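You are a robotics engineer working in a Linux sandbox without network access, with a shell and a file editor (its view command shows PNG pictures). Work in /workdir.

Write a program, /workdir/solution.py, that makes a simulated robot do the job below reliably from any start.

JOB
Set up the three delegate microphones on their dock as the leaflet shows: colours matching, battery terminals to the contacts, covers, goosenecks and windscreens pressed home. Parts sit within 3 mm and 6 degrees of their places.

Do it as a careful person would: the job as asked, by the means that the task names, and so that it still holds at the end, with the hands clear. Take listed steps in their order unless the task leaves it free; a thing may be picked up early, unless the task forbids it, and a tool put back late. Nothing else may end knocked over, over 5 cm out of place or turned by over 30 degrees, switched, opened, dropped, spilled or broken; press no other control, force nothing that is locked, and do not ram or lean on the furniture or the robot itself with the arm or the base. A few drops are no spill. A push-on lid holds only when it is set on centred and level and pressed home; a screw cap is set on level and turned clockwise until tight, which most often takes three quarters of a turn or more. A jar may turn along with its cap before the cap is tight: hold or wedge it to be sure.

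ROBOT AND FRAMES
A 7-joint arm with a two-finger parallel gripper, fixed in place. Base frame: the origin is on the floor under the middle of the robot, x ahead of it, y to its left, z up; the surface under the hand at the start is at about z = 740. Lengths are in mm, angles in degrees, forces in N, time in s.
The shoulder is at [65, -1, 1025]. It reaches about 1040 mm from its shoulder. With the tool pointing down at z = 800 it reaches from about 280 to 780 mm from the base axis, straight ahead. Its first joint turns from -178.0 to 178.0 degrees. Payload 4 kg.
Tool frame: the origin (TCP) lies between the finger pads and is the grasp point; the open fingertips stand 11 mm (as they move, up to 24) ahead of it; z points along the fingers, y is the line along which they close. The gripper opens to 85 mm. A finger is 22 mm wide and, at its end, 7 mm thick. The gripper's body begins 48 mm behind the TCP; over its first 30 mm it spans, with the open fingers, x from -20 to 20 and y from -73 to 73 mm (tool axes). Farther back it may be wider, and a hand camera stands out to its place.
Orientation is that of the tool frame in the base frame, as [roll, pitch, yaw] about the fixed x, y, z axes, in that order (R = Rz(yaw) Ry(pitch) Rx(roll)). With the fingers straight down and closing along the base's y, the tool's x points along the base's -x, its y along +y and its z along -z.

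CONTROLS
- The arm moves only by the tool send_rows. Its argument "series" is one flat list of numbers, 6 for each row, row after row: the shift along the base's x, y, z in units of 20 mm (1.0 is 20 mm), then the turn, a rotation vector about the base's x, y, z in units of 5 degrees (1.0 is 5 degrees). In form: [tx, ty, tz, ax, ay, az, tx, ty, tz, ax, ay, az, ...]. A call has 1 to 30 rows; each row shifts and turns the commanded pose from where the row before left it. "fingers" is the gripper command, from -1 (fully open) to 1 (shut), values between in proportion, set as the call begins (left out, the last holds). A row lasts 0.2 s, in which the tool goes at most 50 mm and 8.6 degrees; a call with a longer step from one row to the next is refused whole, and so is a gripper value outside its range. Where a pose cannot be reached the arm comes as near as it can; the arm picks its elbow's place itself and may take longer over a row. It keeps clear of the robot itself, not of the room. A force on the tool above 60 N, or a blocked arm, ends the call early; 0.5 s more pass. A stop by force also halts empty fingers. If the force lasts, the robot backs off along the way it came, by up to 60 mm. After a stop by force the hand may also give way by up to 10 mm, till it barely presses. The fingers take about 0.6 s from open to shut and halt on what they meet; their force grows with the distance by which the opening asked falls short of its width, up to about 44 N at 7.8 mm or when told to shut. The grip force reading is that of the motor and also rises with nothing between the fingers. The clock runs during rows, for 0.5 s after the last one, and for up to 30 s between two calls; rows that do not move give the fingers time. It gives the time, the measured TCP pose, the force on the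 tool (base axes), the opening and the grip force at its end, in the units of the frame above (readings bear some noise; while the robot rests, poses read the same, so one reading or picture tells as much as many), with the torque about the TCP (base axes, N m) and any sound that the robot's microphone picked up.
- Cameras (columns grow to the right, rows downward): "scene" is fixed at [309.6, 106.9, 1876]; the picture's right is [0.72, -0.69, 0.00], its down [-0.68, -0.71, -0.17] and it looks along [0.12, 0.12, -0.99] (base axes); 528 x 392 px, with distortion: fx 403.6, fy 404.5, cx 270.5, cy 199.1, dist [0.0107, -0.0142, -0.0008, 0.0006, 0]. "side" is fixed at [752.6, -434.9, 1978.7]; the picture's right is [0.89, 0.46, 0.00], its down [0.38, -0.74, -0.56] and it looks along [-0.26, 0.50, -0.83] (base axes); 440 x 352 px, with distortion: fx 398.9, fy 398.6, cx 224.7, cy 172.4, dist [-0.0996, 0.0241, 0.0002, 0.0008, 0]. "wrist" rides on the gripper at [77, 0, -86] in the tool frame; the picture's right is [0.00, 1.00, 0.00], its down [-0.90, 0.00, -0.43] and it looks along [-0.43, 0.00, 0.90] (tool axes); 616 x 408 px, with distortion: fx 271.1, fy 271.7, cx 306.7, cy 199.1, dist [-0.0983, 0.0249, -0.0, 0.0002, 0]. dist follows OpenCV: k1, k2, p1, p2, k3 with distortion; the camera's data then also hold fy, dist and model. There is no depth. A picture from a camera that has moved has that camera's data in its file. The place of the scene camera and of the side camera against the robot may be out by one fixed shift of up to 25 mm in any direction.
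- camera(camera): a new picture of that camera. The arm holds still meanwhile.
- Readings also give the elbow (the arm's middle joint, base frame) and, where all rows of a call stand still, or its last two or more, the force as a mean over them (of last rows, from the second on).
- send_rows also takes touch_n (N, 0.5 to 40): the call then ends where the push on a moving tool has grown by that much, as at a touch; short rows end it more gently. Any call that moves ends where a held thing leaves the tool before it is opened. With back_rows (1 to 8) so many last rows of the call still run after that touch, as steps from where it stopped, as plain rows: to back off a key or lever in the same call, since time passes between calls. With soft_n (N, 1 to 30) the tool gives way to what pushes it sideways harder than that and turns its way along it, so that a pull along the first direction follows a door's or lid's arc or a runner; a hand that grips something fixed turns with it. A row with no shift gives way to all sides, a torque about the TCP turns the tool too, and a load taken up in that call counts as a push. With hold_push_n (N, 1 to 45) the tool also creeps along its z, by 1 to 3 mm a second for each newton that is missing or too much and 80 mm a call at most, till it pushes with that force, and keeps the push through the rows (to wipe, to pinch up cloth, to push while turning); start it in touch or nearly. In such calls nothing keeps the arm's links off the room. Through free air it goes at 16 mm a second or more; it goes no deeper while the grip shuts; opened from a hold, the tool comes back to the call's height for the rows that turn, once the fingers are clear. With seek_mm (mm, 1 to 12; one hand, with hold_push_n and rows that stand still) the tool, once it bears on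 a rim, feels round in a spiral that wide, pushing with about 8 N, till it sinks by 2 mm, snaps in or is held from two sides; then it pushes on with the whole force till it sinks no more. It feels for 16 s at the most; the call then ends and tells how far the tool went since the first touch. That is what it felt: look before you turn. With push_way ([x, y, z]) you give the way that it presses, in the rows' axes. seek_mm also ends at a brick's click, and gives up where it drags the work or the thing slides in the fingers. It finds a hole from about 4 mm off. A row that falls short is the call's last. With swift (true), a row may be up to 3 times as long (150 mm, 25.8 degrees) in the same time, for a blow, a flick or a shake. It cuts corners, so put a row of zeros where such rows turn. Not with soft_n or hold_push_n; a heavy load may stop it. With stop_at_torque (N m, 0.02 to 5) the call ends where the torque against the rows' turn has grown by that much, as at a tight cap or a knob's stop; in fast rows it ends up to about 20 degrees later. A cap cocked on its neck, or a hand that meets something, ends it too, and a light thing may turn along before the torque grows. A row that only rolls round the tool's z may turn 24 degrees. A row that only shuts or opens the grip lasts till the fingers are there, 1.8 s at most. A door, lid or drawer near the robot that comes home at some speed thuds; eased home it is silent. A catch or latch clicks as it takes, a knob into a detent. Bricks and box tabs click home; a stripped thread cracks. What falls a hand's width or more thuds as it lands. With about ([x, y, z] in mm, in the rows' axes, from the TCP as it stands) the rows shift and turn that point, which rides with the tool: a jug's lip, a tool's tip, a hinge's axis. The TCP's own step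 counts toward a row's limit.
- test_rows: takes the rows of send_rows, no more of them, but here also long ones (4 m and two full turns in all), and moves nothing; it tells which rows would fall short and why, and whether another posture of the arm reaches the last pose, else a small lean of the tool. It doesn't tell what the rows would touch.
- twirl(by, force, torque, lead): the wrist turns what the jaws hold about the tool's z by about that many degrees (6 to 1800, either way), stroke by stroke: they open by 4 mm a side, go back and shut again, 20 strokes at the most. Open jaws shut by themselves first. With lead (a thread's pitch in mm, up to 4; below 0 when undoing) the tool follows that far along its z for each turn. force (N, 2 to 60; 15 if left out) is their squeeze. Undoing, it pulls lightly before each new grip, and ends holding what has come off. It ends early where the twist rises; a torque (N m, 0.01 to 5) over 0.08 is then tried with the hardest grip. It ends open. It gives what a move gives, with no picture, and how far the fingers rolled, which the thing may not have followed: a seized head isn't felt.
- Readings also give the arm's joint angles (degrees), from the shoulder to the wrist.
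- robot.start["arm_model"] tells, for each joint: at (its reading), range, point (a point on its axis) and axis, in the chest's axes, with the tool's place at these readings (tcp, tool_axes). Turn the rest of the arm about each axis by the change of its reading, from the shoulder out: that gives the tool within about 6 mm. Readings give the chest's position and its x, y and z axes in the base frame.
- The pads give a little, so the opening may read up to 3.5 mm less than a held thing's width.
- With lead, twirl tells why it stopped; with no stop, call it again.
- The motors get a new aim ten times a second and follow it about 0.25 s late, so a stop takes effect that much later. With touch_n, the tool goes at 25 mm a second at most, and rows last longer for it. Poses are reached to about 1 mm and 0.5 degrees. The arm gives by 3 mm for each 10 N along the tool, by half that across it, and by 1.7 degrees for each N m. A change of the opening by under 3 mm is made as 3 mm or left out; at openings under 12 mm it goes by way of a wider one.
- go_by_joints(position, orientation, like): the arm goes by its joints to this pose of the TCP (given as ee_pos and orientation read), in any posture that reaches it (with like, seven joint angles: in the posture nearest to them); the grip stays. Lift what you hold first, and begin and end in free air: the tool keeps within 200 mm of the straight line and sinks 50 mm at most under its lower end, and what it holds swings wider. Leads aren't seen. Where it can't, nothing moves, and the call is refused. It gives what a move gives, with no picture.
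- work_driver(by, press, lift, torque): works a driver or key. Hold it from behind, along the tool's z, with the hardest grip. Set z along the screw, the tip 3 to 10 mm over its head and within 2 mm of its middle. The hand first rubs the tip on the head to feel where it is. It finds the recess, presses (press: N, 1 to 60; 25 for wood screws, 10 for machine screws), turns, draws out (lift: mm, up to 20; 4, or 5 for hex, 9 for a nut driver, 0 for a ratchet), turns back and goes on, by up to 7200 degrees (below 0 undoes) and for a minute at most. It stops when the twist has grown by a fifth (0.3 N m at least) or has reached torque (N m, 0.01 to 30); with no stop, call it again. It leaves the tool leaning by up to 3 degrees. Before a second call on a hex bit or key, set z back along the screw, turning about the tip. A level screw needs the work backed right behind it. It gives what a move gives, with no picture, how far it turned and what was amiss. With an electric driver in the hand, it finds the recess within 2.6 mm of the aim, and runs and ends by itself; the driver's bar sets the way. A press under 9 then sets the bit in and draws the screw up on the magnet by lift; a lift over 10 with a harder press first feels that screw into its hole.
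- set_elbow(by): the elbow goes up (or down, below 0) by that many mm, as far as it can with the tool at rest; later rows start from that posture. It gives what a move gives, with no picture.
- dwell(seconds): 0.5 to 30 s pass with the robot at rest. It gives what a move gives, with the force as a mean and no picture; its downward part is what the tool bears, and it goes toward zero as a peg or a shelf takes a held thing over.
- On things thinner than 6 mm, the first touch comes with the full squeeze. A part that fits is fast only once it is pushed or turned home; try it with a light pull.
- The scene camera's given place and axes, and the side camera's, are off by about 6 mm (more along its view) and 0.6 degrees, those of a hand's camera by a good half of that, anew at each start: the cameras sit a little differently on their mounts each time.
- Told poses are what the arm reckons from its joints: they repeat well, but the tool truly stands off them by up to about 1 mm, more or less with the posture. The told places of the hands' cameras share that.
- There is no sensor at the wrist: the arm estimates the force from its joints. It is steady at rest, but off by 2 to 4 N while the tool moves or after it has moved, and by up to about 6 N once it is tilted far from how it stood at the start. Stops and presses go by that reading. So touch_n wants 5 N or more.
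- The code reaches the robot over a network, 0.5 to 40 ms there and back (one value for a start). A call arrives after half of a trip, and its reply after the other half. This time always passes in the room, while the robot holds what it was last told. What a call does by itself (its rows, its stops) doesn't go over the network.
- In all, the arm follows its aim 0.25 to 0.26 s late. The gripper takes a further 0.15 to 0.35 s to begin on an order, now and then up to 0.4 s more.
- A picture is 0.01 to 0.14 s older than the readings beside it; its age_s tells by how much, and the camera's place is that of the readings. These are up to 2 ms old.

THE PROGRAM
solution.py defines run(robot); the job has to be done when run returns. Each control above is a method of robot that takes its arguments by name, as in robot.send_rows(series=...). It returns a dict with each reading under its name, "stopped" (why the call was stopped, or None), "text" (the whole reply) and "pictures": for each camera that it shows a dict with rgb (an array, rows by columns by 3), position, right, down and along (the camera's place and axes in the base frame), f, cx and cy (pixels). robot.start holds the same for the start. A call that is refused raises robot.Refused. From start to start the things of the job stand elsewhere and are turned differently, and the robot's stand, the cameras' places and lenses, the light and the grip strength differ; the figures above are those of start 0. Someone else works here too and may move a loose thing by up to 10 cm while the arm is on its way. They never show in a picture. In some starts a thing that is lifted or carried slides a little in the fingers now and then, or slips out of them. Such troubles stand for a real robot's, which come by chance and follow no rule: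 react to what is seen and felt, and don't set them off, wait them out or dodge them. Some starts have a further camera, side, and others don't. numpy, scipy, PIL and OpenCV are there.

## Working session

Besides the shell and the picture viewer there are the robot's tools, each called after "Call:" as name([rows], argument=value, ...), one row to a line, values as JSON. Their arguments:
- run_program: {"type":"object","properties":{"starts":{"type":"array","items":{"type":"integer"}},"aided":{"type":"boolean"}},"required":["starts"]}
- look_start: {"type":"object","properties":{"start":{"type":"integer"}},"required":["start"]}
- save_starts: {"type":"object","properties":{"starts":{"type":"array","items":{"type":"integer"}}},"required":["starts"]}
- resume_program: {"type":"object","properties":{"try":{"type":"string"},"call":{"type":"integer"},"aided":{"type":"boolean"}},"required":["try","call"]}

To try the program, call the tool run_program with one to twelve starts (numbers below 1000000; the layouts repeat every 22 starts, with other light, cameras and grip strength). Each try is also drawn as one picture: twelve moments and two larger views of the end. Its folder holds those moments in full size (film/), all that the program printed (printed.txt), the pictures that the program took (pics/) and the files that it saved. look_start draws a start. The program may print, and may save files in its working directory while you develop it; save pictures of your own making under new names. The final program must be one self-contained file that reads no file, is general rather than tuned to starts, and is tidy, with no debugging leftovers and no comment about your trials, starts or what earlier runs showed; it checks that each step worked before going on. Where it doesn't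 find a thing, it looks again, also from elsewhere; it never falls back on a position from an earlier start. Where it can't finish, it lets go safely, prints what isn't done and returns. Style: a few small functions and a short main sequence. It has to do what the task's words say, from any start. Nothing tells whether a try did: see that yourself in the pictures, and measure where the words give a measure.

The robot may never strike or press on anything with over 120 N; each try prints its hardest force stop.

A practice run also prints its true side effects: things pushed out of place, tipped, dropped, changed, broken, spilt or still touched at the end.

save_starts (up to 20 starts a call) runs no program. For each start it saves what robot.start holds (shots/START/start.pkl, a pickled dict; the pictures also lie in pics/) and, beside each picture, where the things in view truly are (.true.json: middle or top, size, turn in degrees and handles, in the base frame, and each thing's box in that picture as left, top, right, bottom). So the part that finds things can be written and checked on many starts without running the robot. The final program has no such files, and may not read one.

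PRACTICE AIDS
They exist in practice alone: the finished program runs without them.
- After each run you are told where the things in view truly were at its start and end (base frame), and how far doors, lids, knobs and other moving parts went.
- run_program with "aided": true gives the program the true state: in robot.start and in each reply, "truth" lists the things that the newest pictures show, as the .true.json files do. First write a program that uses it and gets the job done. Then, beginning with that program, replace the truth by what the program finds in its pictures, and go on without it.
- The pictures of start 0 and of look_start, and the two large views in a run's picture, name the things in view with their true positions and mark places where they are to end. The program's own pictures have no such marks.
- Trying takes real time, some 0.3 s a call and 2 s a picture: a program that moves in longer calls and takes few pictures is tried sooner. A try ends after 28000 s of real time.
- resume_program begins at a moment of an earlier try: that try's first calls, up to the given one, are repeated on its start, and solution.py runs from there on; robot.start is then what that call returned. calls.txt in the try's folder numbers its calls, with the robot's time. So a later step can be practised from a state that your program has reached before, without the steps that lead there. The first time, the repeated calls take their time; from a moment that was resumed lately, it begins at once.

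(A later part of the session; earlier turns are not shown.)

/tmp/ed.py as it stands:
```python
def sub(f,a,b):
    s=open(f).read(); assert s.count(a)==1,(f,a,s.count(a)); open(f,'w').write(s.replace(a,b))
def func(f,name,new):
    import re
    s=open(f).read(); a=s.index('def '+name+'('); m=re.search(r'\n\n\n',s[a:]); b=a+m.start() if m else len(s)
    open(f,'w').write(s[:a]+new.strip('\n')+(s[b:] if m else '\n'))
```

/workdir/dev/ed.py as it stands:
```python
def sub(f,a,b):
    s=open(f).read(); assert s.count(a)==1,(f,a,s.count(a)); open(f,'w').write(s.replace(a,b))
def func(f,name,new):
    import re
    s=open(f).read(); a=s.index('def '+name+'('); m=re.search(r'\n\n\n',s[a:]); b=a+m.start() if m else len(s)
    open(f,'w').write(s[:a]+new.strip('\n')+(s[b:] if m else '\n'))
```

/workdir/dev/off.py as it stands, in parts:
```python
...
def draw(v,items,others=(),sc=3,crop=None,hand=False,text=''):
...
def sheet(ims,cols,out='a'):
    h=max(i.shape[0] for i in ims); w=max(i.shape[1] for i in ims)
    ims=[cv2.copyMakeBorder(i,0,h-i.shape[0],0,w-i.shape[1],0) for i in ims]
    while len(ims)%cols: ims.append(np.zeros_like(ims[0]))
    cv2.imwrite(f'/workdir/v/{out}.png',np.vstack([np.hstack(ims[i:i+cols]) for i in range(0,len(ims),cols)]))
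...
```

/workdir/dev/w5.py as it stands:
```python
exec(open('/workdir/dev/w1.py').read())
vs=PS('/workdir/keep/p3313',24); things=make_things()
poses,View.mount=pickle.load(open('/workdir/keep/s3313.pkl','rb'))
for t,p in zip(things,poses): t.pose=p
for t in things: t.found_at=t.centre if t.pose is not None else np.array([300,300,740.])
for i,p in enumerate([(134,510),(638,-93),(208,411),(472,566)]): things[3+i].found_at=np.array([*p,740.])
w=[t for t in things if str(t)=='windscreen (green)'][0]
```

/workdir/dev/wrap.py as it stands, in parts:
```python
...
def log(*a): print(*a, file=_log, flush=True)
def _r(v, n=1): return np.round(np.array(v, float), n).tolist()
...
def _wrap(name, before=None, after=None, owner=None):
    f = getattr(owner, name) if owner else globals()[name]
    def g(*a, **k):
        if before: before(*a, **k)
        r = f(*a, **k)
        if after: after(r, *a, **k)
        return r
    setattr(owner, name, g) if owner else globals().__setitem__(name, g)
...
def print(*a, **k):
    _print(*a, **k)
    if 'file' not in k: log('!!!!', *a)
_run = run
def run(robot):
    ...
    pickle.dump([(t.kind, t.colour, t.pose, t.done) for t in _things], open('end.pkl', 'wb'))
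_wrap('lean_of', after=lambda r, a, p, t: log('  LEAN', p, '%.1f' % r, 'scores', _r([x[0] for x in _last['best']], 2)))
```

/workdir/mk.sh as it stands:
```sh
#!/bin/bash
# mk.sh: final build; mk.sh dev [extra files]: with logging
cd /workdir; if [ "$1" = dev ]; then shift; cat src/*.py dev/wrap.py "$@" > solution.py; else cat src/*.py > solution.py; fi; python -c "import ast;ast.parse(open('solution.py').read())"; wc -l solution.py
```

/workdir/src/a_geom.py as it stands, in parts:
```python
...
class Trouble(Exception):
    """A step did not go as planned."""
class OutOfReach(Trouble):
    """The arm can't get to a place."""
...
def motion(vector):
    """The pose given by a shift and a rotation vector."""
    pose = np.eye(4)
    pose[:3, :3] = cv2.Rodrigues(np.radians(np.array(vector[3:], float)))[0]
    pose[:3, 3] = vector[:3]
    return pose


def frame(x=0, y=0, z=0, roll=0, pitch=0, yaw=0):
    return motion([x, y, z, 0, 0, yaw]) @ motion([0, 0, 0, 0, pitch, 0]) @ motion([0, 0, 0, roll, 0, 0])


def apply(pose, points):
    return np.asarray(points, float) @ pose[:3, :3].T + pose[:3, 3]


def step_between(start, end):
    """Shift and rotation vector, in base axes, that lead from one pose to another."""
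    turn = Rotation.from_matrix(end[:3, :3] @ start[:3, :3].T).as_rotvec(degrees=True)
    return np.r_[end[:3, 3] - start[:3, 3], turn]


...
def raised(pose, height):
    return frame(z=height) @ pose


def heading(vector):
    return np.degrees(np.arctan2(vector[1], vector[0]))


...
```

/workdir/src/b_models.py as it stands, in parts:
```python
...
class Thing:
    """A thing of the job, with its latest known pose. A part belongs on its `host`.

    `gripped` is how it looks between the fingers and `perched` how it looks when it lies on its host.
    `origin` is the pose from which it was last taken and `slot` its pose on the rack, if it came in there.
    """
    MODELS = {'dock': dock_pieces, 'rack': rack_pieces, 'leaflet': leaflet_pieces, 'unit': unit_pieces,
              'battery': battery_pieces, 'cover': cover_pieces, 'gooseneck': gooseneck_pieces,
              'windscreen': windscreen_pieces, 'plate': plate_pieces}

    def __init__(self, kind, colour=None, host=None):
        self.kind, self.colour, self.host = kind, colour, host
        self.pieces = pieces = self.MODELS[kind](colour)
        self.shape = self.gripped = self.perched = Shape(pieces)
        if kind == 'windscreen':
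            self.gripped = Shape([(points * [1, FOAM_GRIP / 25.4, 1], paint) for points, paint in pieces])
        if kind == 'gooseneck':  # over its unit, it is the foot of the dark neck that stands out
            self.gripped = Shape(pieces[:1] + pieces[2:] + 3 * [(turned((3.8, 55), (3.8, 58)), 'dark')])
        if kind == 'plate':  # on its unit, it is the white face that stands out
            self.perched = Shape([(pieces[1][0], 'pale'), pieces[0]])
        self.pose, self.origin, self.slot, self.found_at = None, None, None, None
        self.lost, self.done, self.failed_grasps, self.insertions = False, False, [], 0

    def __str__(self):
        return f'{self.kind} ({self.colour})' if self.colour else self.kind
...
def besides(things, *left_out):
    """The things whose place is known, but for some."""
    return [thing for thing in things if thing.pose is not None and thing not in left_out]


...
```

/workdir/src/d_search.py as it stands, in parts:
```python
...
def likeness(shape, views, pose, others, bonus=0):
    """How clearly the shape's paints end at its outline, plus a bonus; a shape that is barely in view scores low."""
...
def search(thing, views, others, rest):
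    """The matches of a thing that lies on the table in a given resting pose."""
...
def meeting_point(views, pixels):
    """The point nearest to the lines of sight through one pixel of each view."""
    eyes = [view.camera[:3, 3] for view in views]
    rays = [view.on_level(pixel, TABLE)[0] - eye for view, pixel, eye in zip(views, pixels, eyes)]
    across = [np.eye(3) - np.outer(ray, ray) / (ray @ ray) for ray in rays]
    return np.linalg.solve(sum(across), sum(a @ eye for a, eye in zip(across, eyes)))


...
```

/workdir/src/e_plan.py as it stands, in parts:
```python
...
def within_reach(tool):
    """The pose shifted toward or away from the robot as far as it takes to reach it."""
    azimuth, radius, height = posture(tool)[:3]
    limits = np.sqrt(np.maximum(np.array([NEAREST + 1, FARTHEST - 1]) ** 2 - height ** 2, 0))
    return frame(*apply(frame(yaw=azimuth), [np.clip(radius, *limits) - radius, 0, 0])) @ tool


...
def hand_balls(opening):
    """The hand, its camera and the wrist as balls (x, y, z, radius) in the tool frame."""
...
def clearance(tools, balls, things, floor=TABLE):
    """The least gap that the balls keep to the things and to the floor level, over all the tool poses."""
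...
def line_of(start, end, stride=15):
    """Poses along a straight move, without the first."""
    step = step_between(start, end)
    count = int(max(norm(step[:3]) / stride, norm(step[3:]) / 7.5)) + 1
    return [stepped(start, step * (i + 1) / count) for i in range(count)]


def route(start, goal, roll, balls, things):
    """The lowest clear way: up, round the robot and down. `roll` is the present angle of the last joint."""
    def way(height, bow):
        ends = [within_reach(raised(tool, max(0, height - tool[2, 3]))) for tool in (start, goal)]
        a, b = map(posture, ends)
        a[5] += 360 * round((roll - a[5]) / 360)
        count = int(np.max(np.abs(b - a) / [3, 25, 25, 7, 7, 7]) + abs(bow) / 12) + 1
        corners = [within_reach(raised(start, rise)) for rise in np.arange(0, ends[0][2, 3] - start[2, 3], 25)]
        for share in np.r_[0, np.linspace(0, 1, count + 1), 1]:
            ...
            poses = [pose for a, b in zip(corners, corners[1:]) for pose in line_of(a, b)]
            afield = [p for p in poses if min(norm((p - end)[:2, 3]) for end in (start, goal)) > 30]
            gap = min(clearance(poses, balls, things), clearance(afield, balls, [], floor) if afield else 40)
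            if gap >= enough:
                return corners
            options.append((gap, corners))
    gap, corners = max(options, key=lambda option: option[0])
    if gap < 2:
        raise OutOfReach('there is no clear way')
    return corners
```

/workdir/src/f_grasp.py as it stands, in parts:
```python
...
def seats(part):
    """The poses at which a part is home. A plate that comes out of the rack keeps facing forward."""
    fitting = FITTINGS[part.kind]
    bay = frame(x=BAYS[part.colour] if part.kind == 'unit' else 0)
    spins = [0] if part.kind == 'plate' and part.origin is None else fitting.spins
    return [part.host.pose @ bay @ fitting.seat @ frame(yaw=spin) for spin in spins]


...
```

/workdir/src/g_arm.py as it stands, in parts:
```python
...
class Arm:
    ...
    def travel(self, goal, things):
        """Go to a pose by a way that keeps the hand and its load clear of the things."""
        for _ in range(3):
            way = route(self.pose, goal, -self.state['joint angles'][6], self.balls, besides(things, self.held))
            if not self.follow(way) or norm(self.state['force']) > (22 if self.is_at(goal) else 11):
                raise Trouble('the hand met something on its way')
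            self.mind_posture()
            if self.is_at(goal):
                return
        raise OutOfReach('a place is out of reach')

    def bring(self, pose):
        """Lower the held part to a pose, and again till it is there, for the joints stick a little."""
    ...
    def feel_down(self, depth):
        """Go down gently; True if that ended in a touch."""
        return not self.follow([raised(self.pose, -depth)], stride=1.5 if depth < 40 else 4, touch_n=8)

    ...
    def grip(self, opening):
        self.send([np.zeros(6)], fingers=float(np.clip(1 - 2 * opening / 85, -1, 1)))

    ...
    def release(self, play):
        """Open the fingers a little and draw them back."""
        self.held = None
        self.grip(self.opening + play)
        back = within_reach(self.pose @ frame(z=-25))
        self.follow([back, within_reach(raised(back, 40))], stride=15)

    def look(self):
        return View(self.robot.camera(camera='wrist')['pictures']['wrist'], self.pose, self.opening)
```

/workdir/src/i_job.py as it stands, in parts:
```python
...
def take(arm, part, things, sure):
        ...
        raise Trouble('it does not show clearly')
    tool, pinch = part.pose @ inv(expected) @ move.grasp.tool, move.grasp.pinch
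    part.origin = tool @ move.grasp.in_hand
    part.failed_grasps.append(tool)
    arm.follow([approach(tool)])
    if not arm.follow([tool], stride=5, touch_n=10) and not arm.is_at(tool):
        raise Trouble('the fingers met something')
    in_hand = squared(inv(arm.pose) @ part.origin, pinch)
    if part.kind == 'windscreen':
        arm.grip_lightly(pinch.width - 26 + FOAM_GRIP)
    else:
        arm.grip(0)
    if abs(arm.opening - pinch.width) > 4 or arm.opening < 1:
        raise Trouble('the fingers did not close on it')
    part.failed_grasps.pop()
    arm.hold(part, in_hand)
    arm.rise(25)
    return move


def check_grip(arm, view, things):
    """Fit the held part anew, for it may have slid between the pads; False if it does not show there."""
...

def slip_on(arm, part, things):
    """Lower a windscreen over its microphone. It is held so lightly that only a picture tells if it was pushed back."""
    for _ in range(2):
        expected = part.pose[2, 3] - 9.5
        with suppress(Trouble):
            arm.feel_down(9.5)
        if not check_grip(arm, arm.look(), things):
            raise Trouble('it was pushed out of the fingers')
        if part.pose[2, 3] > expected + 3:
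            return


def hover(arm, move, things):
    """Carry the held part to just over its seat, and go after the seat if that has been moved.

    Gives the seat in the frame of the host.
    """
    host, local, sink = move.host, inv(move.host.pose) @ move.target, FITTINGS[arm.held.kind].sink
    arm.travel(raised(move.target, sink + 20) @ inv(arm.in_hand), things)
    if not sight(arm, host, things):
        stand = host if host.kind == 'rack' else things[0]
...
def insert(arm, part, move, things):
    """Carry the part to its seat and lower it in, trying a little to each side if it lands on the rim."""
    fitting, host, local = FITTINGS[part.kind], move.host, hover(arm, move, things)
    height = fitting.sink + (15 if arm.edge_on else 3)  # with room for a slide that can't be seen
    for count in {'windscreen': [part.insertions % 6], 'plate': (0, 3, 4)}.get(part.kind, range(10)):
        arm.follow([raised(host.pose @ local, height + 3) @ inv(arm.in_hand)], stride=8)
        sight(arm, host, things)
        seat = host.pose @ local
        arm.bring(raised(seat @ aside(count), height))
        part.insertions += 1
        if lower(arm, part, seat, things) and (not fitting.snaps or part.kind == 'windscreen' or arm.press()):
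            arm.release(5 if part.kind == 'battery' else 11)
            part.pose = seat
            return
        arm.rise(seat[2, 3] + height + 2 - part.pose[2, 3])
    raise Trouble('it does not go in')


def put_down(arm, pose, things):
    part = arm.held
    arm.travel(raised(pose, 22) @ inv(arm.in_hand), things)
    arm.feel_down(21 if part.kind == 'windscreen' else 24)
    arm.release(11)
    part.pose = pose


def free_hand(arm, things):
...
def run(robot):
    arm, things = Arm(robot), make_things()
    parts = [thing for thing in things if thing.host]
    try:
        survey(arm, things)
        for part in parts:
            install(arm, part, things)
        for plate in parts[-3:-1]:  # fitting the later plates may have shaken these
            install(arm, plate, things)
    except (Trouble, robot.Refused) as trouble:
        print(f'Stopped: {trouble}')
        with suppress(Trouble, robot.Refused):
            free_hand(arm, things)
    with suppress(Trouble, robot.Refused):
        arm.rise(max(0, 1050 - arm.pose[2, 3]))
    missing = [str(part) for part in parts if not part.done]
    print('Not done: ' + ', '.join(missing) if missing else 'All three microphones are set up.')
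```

```bash
cd /workdir; export OMP_NUM_THREADS=1 OPENBLAS_NUM_THREADS=1; cat dev/w9.py; python dev/w9.py 2>&1 | tail -30 | cut -c1-180; python dev/w8.py 2>&1 | tail -40 | cut -c1-160
```

```text
exec(open('/workdir/dev/off.py').read())
import re
class A:
    edge_on=False
    def hold(s,p,ih): s.held,s.in_hand,p.pose=p,ih,s.pose@ih
    def look(s): return s.v
out=[]
for f in sorted(glob.glob('/workdir/runs/0*/log.txt')):
    run=f.split('/')[-2]
    if run<'015': continue
    for m in re.finditer(r'LOOK v(\d+)\n  GRIP windscreen \((\w+)\) True.*\n  HOST True.*\n(?:  #\d+ send.*\n)*  BROUGHT',open(f).read()):
        v=V(run,int(m[1])); T=v.d['truth']
        if not T or m[2]=='blue': continue
        w=v.T['windscreen',m[2]]; a=A(); a.v=v; a.pose=v.tool; a.hold(w,inv(v.tool)@w.pose); w.origin=frame(pitch=90)
        sight(a,w.host,v.things)
        def true(name,c):
            cs=[np.array(t['centre']) for t in T if name in t['name']]; return min(cs,key=lambda x:norm(x-c)) if cs else c+99
        R=v.tool[:3,:3].T
        ef=R@(true('windscreen',w.centre)-w.centre); eh=R@(true('goose',w.host.centre)-w.host.centre)
        if max(norm(ef),norm(eh))<8: out.append((run,m[1],m[2],ef,eh,v.tool[2,0]))
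E_=np.array([np.r_[o[3],o[4],o[4]-o[3]] for o in out]); print(len(out)); print('foam, host, host-foam (tool axes)'); print(E_.mean(0)); print(E_.std(0)); print(np.sort(E_[:,8]))
for o in out:
    if abs((o[4]-o[3])[2])>1.3 or abs((o[4]-o[3])[1])>1.3: print(o[:3],o[3],o[4])
21
foam, host, host-foam (tool axes)
[-0.3  -0.08  0.66 -0.16 -0.31 -0.05  0.14 -0.23 -0.7 ]
[0.64 0.52 0.78 0.48 0.72 0.84 0.41 0.44 0.69]
[-1.72 -1.67 -1.53 -1.35 -1.29 -1.24 -1.23 -1.23 -1.11 -0.77 -0.7  -0.66 -0.63 -0.46 -0.34 -0.24  0.04  0.12  0.22  0.3   0.7 ]
('016_start50', '90', 'green') [-0.83  1.37  2.3 ] [-0.03  1.51  0.94]
('028_start49', '51', 'red') [-1.29  0.33  0.64] [-0.41 -0.05 -0.89]
('028_start54', '51', 'red') [-0.02 -0.42  0.8 ] [ 0.23 -0.24 -0.93]
('028_start57', '57', 'green') [-0.57  0.14 -0.04] [ 0.14 -0.05 -1.71]
022_start58 85 blue True [ 0.22 -4.16  0.38] 39 39 35 34 38 40 45 48 47 47 49 44 33 29 29 28 25
022_start62 59 red True [-1.6   1.35  0.1 ] 42 41 41 40 41 45 48 59 61 62 55 40 36 43 42 30 11
022_start62 60 red True [-1.6   1.35  0.1 ] 41 40 41 42 44 48 51 57 60 61 52 41 38 38 41 35  3
022_start62 64 green True [-0.35 -2.06  0.1 ] 40 42 42 42 43 42 44 49 49 51 50 42 28 29 26 25 32
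022_start62 73 blue True [-0.74 -4.11  0.32] 47 47 48 48 46 48 43 43 45 50 50 45 35 34 34 33 35
022_start62 74 blue True [-0.37 -2.06  0.06] 36 37 38 40 37 35 36 37 40 44 44 38 31 31 31 32 27
028_start43 56 red True [ 0.17 -2.08  0.1 ] 36 38 37 39 42 43 44 46 48 49 46 42 32 26 24 28 43
028_start43 57 red True [ 0.17 -2.08  0.1 ] 33 34 31 32 38 40 44 44 46 48 44 39 28 25 25 31 40
028_start43 61 green True [-2.9   2.99  0.4 ] 33 39 39 40 44 51 57 63 70 70 71 66 62 59 56 54 54
028_start43 66 blue True [-3.74  1.83  0.4 ] 51 51 50 50 52 52 53 55 55 57 59 49 41 41 40 42 46
028_start43 67 blue True [-3.74  1.83  0.42] 52 55 55 54 54 52 51 53 53 54 57 47 41 41 38 43 52
028_start47 57 red True [-1.06  1.8   0.09] 56 54 53 54 58 58 59 63 62 65 61 48 47 46 46 54 56
028_start47 58 red True [-1.06  1.8   0.09] 54 50 46 53 53 54 56 59 60 63 59 47 42 44 46 55 56
028_start47 62 green True [-1.59 -1.37  0.05] 39 39 40 42 41 42 46 47 48 49 45 42 36 31 28 30 45
028_start47 63 green True [1.58 1.36 0.14] 38 36 32 35 38 41 44 47 46 46 42 37 32 31 25 25 44
028_start47 67 blue True [-3.16 -2.71  0.39] 45 45 49 46 48 48 51 54 55 56 57 49 44 43 40 40 47
028_start47 68 blue True [-3.16 -2.71  0.39] 40 40 39 38 41 45 46 49 52 51 52 42 38 37 28 30 44
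028_start49 52 red True [-1.1   1.78  0.07] 47 48 47 48 48 48 50 51 50 51 51 42 36 30 24 26 32
028_start49 53 red True [-2.18  3.55  0.33] 42 41 39 40 44 46 48 47 47 46 42 36 30 29 24 26 35
028_start49 62 blue True [ 1.1  -1.78  0.11] 44 46 48 48 45 46 51 53 53 55 55 50 41 39 36 39 41
028_start49 63 blue True [-1.1   1.78  0.08] 39 40 45 43 41 44 51 52 52 49 49 42 38 37 37 39 36
028_start54 52 red True [-1.27 -1.66  0.12] 31 30 30 33 31 31 36 35 35 42 42 41 39 37 24 21 28
028_start54 53 red True [-2.53 -3.31  0.42] 30 30 30 34 32 32 35 34 34 41 42 41 39 38 25 22 27
028_start54 57 green True [-3.52 -2.23  0.34] 50 50 47 47 50 51 51 52 53 53 54 45 34 31 29 30 39
028_start54 58 green True [-3.53 -2.23  0.33] 41 39 41 38 42 43 46 48 49 48 49 42 35 31 30 33 38
028_start54 62 blue True [-0.79  1.94  0.09] 55 57 54 54 55 56 56 59 59 60 60 50 40 38 37 32 48
028_start54 63 blue True [-0.79  1.94  0.1 ] 54 51 51 50 53 53 54 55 56 58 58 48 40 41 40 45 52
028_start57 53 red True [-1.91  0.85  0.11] 55 53 51 51 51 56 57 58 58 61 61 54 40 38 32 52 55
028_start57 54 red True [-1.91  0.85  0.11] 50 45 44 43 45 50 53 54 59 59 58 47 44 46 40 55 59
028_start57 58 green True [-0.5  -2.03  0.11] 52 51 49 48 50 51 50 51 55 57 56 51 39 36 32 33 39
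028_start57 59 green True [-0.5  -2.03  0.11] 46 44 38 40 43 43 47 50 52 52 52 46 35 35 32 34 40
028_start57 63 blue True [-1.04 -4.03  0.4 ] 53 50 45 48 50 49 51 55 56 57 59 53 39 36 34 34 39
028_start57 64 blue True [-0.53 -2.02  0.1 ] 53 49 43 44 47 50 53 53 55 56 55 46 35 36 36 32 38
028_start62 52 red True [-1.6   1.35  0.11] 41 40 41 39 41 45 53 59 60 61 53 39 36 42 43 46  9
028_start62 53 red True [-1.6   1.35  0.11] 40 40 42 41 45 50 55 58 59 61 55 42 38 41 42 47  2
028_start62 57 green True [0.35 2.06 0.08] 43 45 44 44 45 42 44 48 47 47 47 37 26 26 26 26 27
028_start62 58 green True [0.36 2.06 0.07] 41 40 36 37 39 37 43 46 44 45 44 36 23 25 28 31 27
028_start62 62 blue True [-0.36 -2.06  0.1 ] 47 45 43 45 45 46 45 50 51 51 48 38 37 38 34 39 42
028_start62 63 blue True [-0.36 -2.06  0.1 ] 41 38 36 38 39 42 42 47 48 48 44 37 36 38 35 40 42
286 (array([ 0.,  2.,  4.,  6.,  8., 10., 16.]), array([ 41, 146,  67,   9,   4,   7,  12]))
```

```bash
cd /workdir; cat > /tmp/e4.py <<'EOF'
exec(open('dev/ed.py').read())
func('src/i_job.py','swivel','''
def swing(arm, view):
    """The way in which the mouth of a held windscreen has swung about the line of the pinch, if it clearly has."""
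    part = arm.held
    dome, rated = frame(*apply(part.pose, [0, 0, 24])), []
    for turn in np.r_[0, 10:36:5, -35:-9:5]:
        pose = dome @ motion([0, 0, 0, *turn * arm.pose[:3, 1]]) @ inv(dome) @ part.pose
        rated.append((likeness(part.gripped, [view], pose, []) - 0.11 * bool(turn), step_between(part.pose, pose)[:2]))
    step = best_first(rated)[0][1]
    return step / norm(step) if norm(step) > 1 else None
''')
EOF
python /tmp/e4.py
cat > dev/x2.py <<'EOF'
exec(open('/workdir/dev/w5.py').read())
import re
class A:
    edge_on=False
    def hold(s,p,ih): s.held,s.in_hand,p.pose=p,ih,s.pose@ih
_bf=best_first
def best_first(r):
    global R; R=list(r); return _bf(R)
def show(): return ' '.join('%2d'%(100*x[0]) for x in R)
for name,ks in (('red',(609,611,617,619)),('green',(639,641,648,650))):
    w=[t for t in things if str(t)==f'windscreen ({name})'][0]
    a=A(); a.pose=vs[ks[0]].tool; w.origin=frame(pitch=90)
    s=seats(w)[0]; a.hold(w,inv(a.pose)@raised(s,44)@frame(yaw=heading(inv(s)[:3,:3]@a.pose[:3,1])-90))
    for k in (ks[0],)*3+ks:
        a.pose=vs[k].tool; a.hold(w,a.in_hand); r=check_grip(a,vs[k],things); s=swing(a,vs[k])
        if s is not None: print(k,r,s,show())
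n=0;ims=[]
for f in sorted(glob.glob('/workdir/runs/0*/log.txt')):
    run=f.split('/')[-2]
    if run<'014': continue
    txt=open(f).read()
    for m in re.finditer(r'FELT windscreen \((\w+)\) \w+ off seat \[(.*?)\]\n  #\d+ LOOK v(\d+)\n  GRIP.*\n',txt):
        if abs(float(m[2].split(',')[0]))>8: continue
        v=V(run,int(m[3])); w=v.T['windscreen',m[1]]; a=A(); a.pose=v.tool; a.hold(w,inv(v.tool)@w.pose); w.origin=frame(pitch=90)
        r=check_grip(a,v,v.things); s=swing(a,v); n+=1
        if s is not None:
            nxt=re.search(r'!!!!.*|HOME.*',txt[m.end():])
            print(run,m[3],m[1],r,'along tool z %.1f'%(s@v.tool[:2,2]),show(),nxt and nxt[0][:50]); ims.append(draw(v,[(w,w.pose)],sc=2,crop=260,text=run[-7:]+' '+m[3]))
print(n); sheet(ims,6)
EOF
OMP_NUM_THREADS=1 python dev/x2.py 2>&1 | cut -c1-170
```

```text
648 True [-0.24 -0.97] 43 44 53 51 43 26 24 25 27 27 30 28 29
650 True [-0.23 -0.97] 31 24 25 22 24 36 44 17 16 15 20 19 21
015_start41 167 green True along tool z -1.0 39 33 42 43 40 27 20 23 21 23 24 24 25 HOME windscreen (green) False 
015_start41 168 green True along tool z -1.0 31 20 21 20 20 25 40 21 23 21 20 18 21 HOME windscreen (green) False 
015_start41 184 green True along tool z -1.0 38 31 36 45 46 42 24 24 22 24 24 24 24 HOME windscreen (green) True 
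015_start41 185 green True along tool z -1.0 28 21 24 24 39 36 27 23 25 26 29 20 19 HOME windscreen (green) True 
022_start58 79 green True along tool z -1.0 42 40 45 41 35 22 19 24 21 23 24 24 25 HOME windscreen (green) True 
022_start58 80 green True along tool z -1.0 36 28 30 40 41 28 31 29 26 27 29 28 27 HOME windscreen (green) True 
286
```

View /workdir/v/a.png

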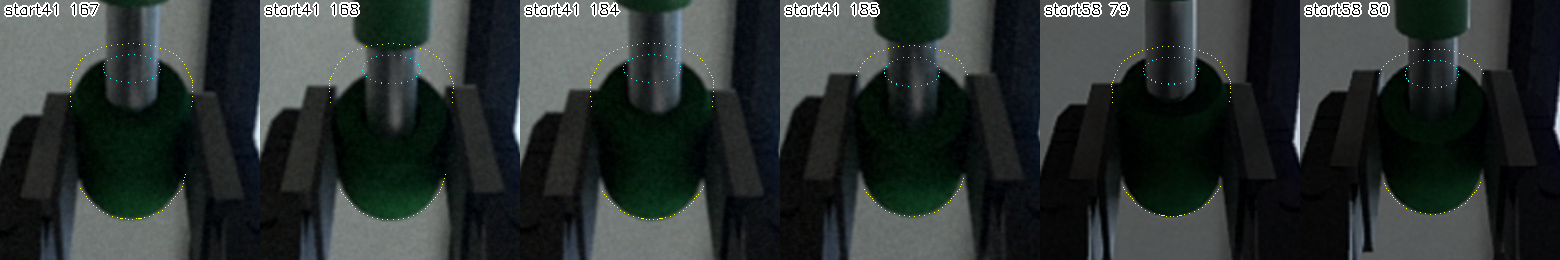

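```bash
cd /workdir; cat > /tmp/e5.py <<'EOF'
exec(open('dev/ed.py').read())
J='src/i_job.py'
func(J,'swing','''
def swing(arm, view):
    """1 or -1 if the mouth of a held windscreen has clearly swung away from the palm or toward it, else 0."""
    part, rated = arm.held, []
    dome = frame(*apply(part.pose, [0, 0, 24]))
    for turn in np.r_[0, 10:36:5, -35:-9:5]:
        pose = dome @ motion([0, 0, 0, *turn * arm.pose[:3, 1]]) @ inv(dome) @ part.pose
        rated.append((likeness(part.gripped, [view], pose, []) - 0.11 * bool(turn), pose))
    return np.sign(round(step_between(part.pose, best_first(rated)[0][1])[:3] @ arm.pose[:3, 2]))
''')
func(J,'slip_on','''
def slip_on(arm, part, things):
    """Lower a windscreen over its microphone; False if it swings aside.

    It is held so lightly that only pictures tell whether it gives way.
    """
    for _ in range(2):
        expected = part.pose[2, 3] - 9.5
        with suppress(Trouble):
            arm.feel_down(9.5)
        view = arm.look()
        if not check_grip(arm, view, things):
            raise Trouble('it was pushed out of the fingers')
        if side := swing(arm, view):
            part.lead -= 0.7 * side
            return False
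        if part.pose[2, 3] > expected + 3:
            break
    return True
''')
sub(J,'''    if part.kind == 'windscreen':
        slip_on(arm, part, things)
    else:
        arm.feel_down(part.pose[2, 3] - seat[2, 3] + 3)
''','''    if part.kind != 'windscreen':
        arm.feel_down(part.pose[2, 3] - seat[2, 3] + 3)
    elif not slip_on(arm, part, things):
        return False
''')
sub(J,'''        arm.bring(raised(seat @ aside(count), height))''','''        arm.bring(raised(frame(*-part.lead * arm.pose[:3, 2]) @ seat @ aside(count), height))''')
sub(J,'''arm.look(), things):
        arm.held = None
    if arm.held:''','''arm.look(), things):
        arm.held.failed_grasps.append(arm.held.origin @ inv(arm.in_hand))
        arm.held = None
    if arm.held:''')
sub(J,'''        arm.release(11)
    arm.grip(85)
''','''        arm.release(11)
    if clearance(way_up(arm.pose), hand_balls(85), besides(things)) > 4:
        arm.grip(85)
''')
B='src/b_models.py'
sub(B,'''    `origin` is the pose from which it was last taken and `slot` its pose on the rack, if it came in there.
''','''    `origin` is the pose from which it was last taken and `slot` its pose on the rack, if it came in there.
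    `lead` is how much farther from the palm it is than it looks while it is held.
''')
sub(B,'''        self.lost, self.done, self.failed_grasps, self.insertions = False, False, [], 0
''','''        self.lost, self.done, self.failed_grasps, self.insertions = False, False, [], 0
        self.lead = 0.7 if kind == 'windscreen' else 0
''')
sub('src/d_search.py','''    return np.linalg.solve(sum(across), sum(a @ eye for a, eye in zip(across, eyes)))''','''    return np.linalg.pinv(sum(across)) @ sum(a @ eye for a, eye in zip(across, eyes))''')
sub('src/e_plan.py','''def route(start, goal, roll, balls, things):''','''def way_up(tool):
    return [within_reach(raised(tool, rise)) for rise in range(0, 250, 12)]


def sidestep(tool, balls, things):
    """A pose close by, and clear to get to, from which the way up is as free as can be."""
    least = min(2, clearance([tool], balls, things) - 0.5)
    rated = [(min(10, clearance(way_up(tool), balls, things)), tool)]
    for x, y, z in itertools.product(range(-40, 41, 10), range(-40, 41, 10), (10, 35)):
        aside = within_reach(frame(x, y, z) @ tool)
        if clearance(line_of(tool, aside, 5), balls, things) > least:
            rated.append((min(10, clearance(way_up(aside), balls, things)) - norm([x, y, z]) / 50, aside))
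    return best_first(rated)[0][1]


def route(start, goal, roll, balls, things):''')
sub('src/e_plan.py','''        raise OutOfReach('there is no clear way')
    return corners
''','''        raise OutOfReach('there is no clear way')
    return corners


def find_way(start, goal, roll, balls, things):
    """A route that, if need be, steps out from under what overhangs its ends."""
    with suppress(OutOfReach):
        return route(start, goal, roll, balls, things)
    return route(sidestep(start, balls, things), sidestep(goal, balls, things), roll, balls, things) + [goal]
''')
sub('src/g_arm.py','way = route(self.pose,','way = find_way(self.pose,')
EOF
python /tmp/e5.py
cat > dev/x3.py <<'EOF'
exec(open('/workdir/dev/w5.py').read())
goal=frame(476,226,800,roll=180,yaw=30)
for k,op in ((706,24),(710,85)):
    s=vs[k].tool; b=hand_balls(op); T=besides(things,w); t0=time.time()
    try: route(s,goal,0,b,T); print('plain ok')
    except OutOfReach: print('plain blocked %.1fs'%(time.time()-t0))
    way=find_way(s,goal,0,b,T); poses=[p for a,c in zip([s]+way,way) for p in line_of(a,c,4)]
    print(six(s)[:3],six(way[0])[:3],len(way),'%.1f %.1f'%(clearance([s],b,T),clearance(poses,b,T)),'%.1fs'%(time.time()-t0))
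EOF
OMP_NUM_THREADS=1 python dev/x3.py; awk 'length>120' src/*.py
```

```text
plain blocked 0.9s
[664.1  417.25 792.97] [664.1  437.25 802.97] 34 1.2 4.2 3.2s
plain blocked 0.8s
[647.24 430.94 844.87] [647.24 450.94 854.87] 32 0.2 3.3 3.2s
```

```bash
cd /workdir; cat > /tmp/e6.py <<'EOF'
exec(open('dev/ed.py').read())
J='src/i_job.py'
sub(J,'''    except (Trouble, robot.Refused) as trouble:
        print(f'Stopped: {trouble}')''','''    except Exception as trouble:  # whatever went wrong, let go safely
        print(f'Stopped: {trouble}')''')
sub('dev/wrap.py',"_wrap('lean_of'","_wrap('swing', after=lambda r, a, v: r and log('  SWING', r))\n_wrap('sidestep', after=lambda r, t, *a: log('  SIDESTEP', _r(step_between(t, r))))\n_wrap('lean_of'")
sub('dev/wrap.py',"    if 'file' not in k: log('!!!!', *a)","    if 'file' not in k: log('!!!!', *a)\n    if 'file' not in k and str(a[0]).startswith('Stopped'): log(traceback.format_exc()[-1500:])")
EOF
python /tmp/e6.py; ./mk.sh dev
```

```text
1769 solution.py
```

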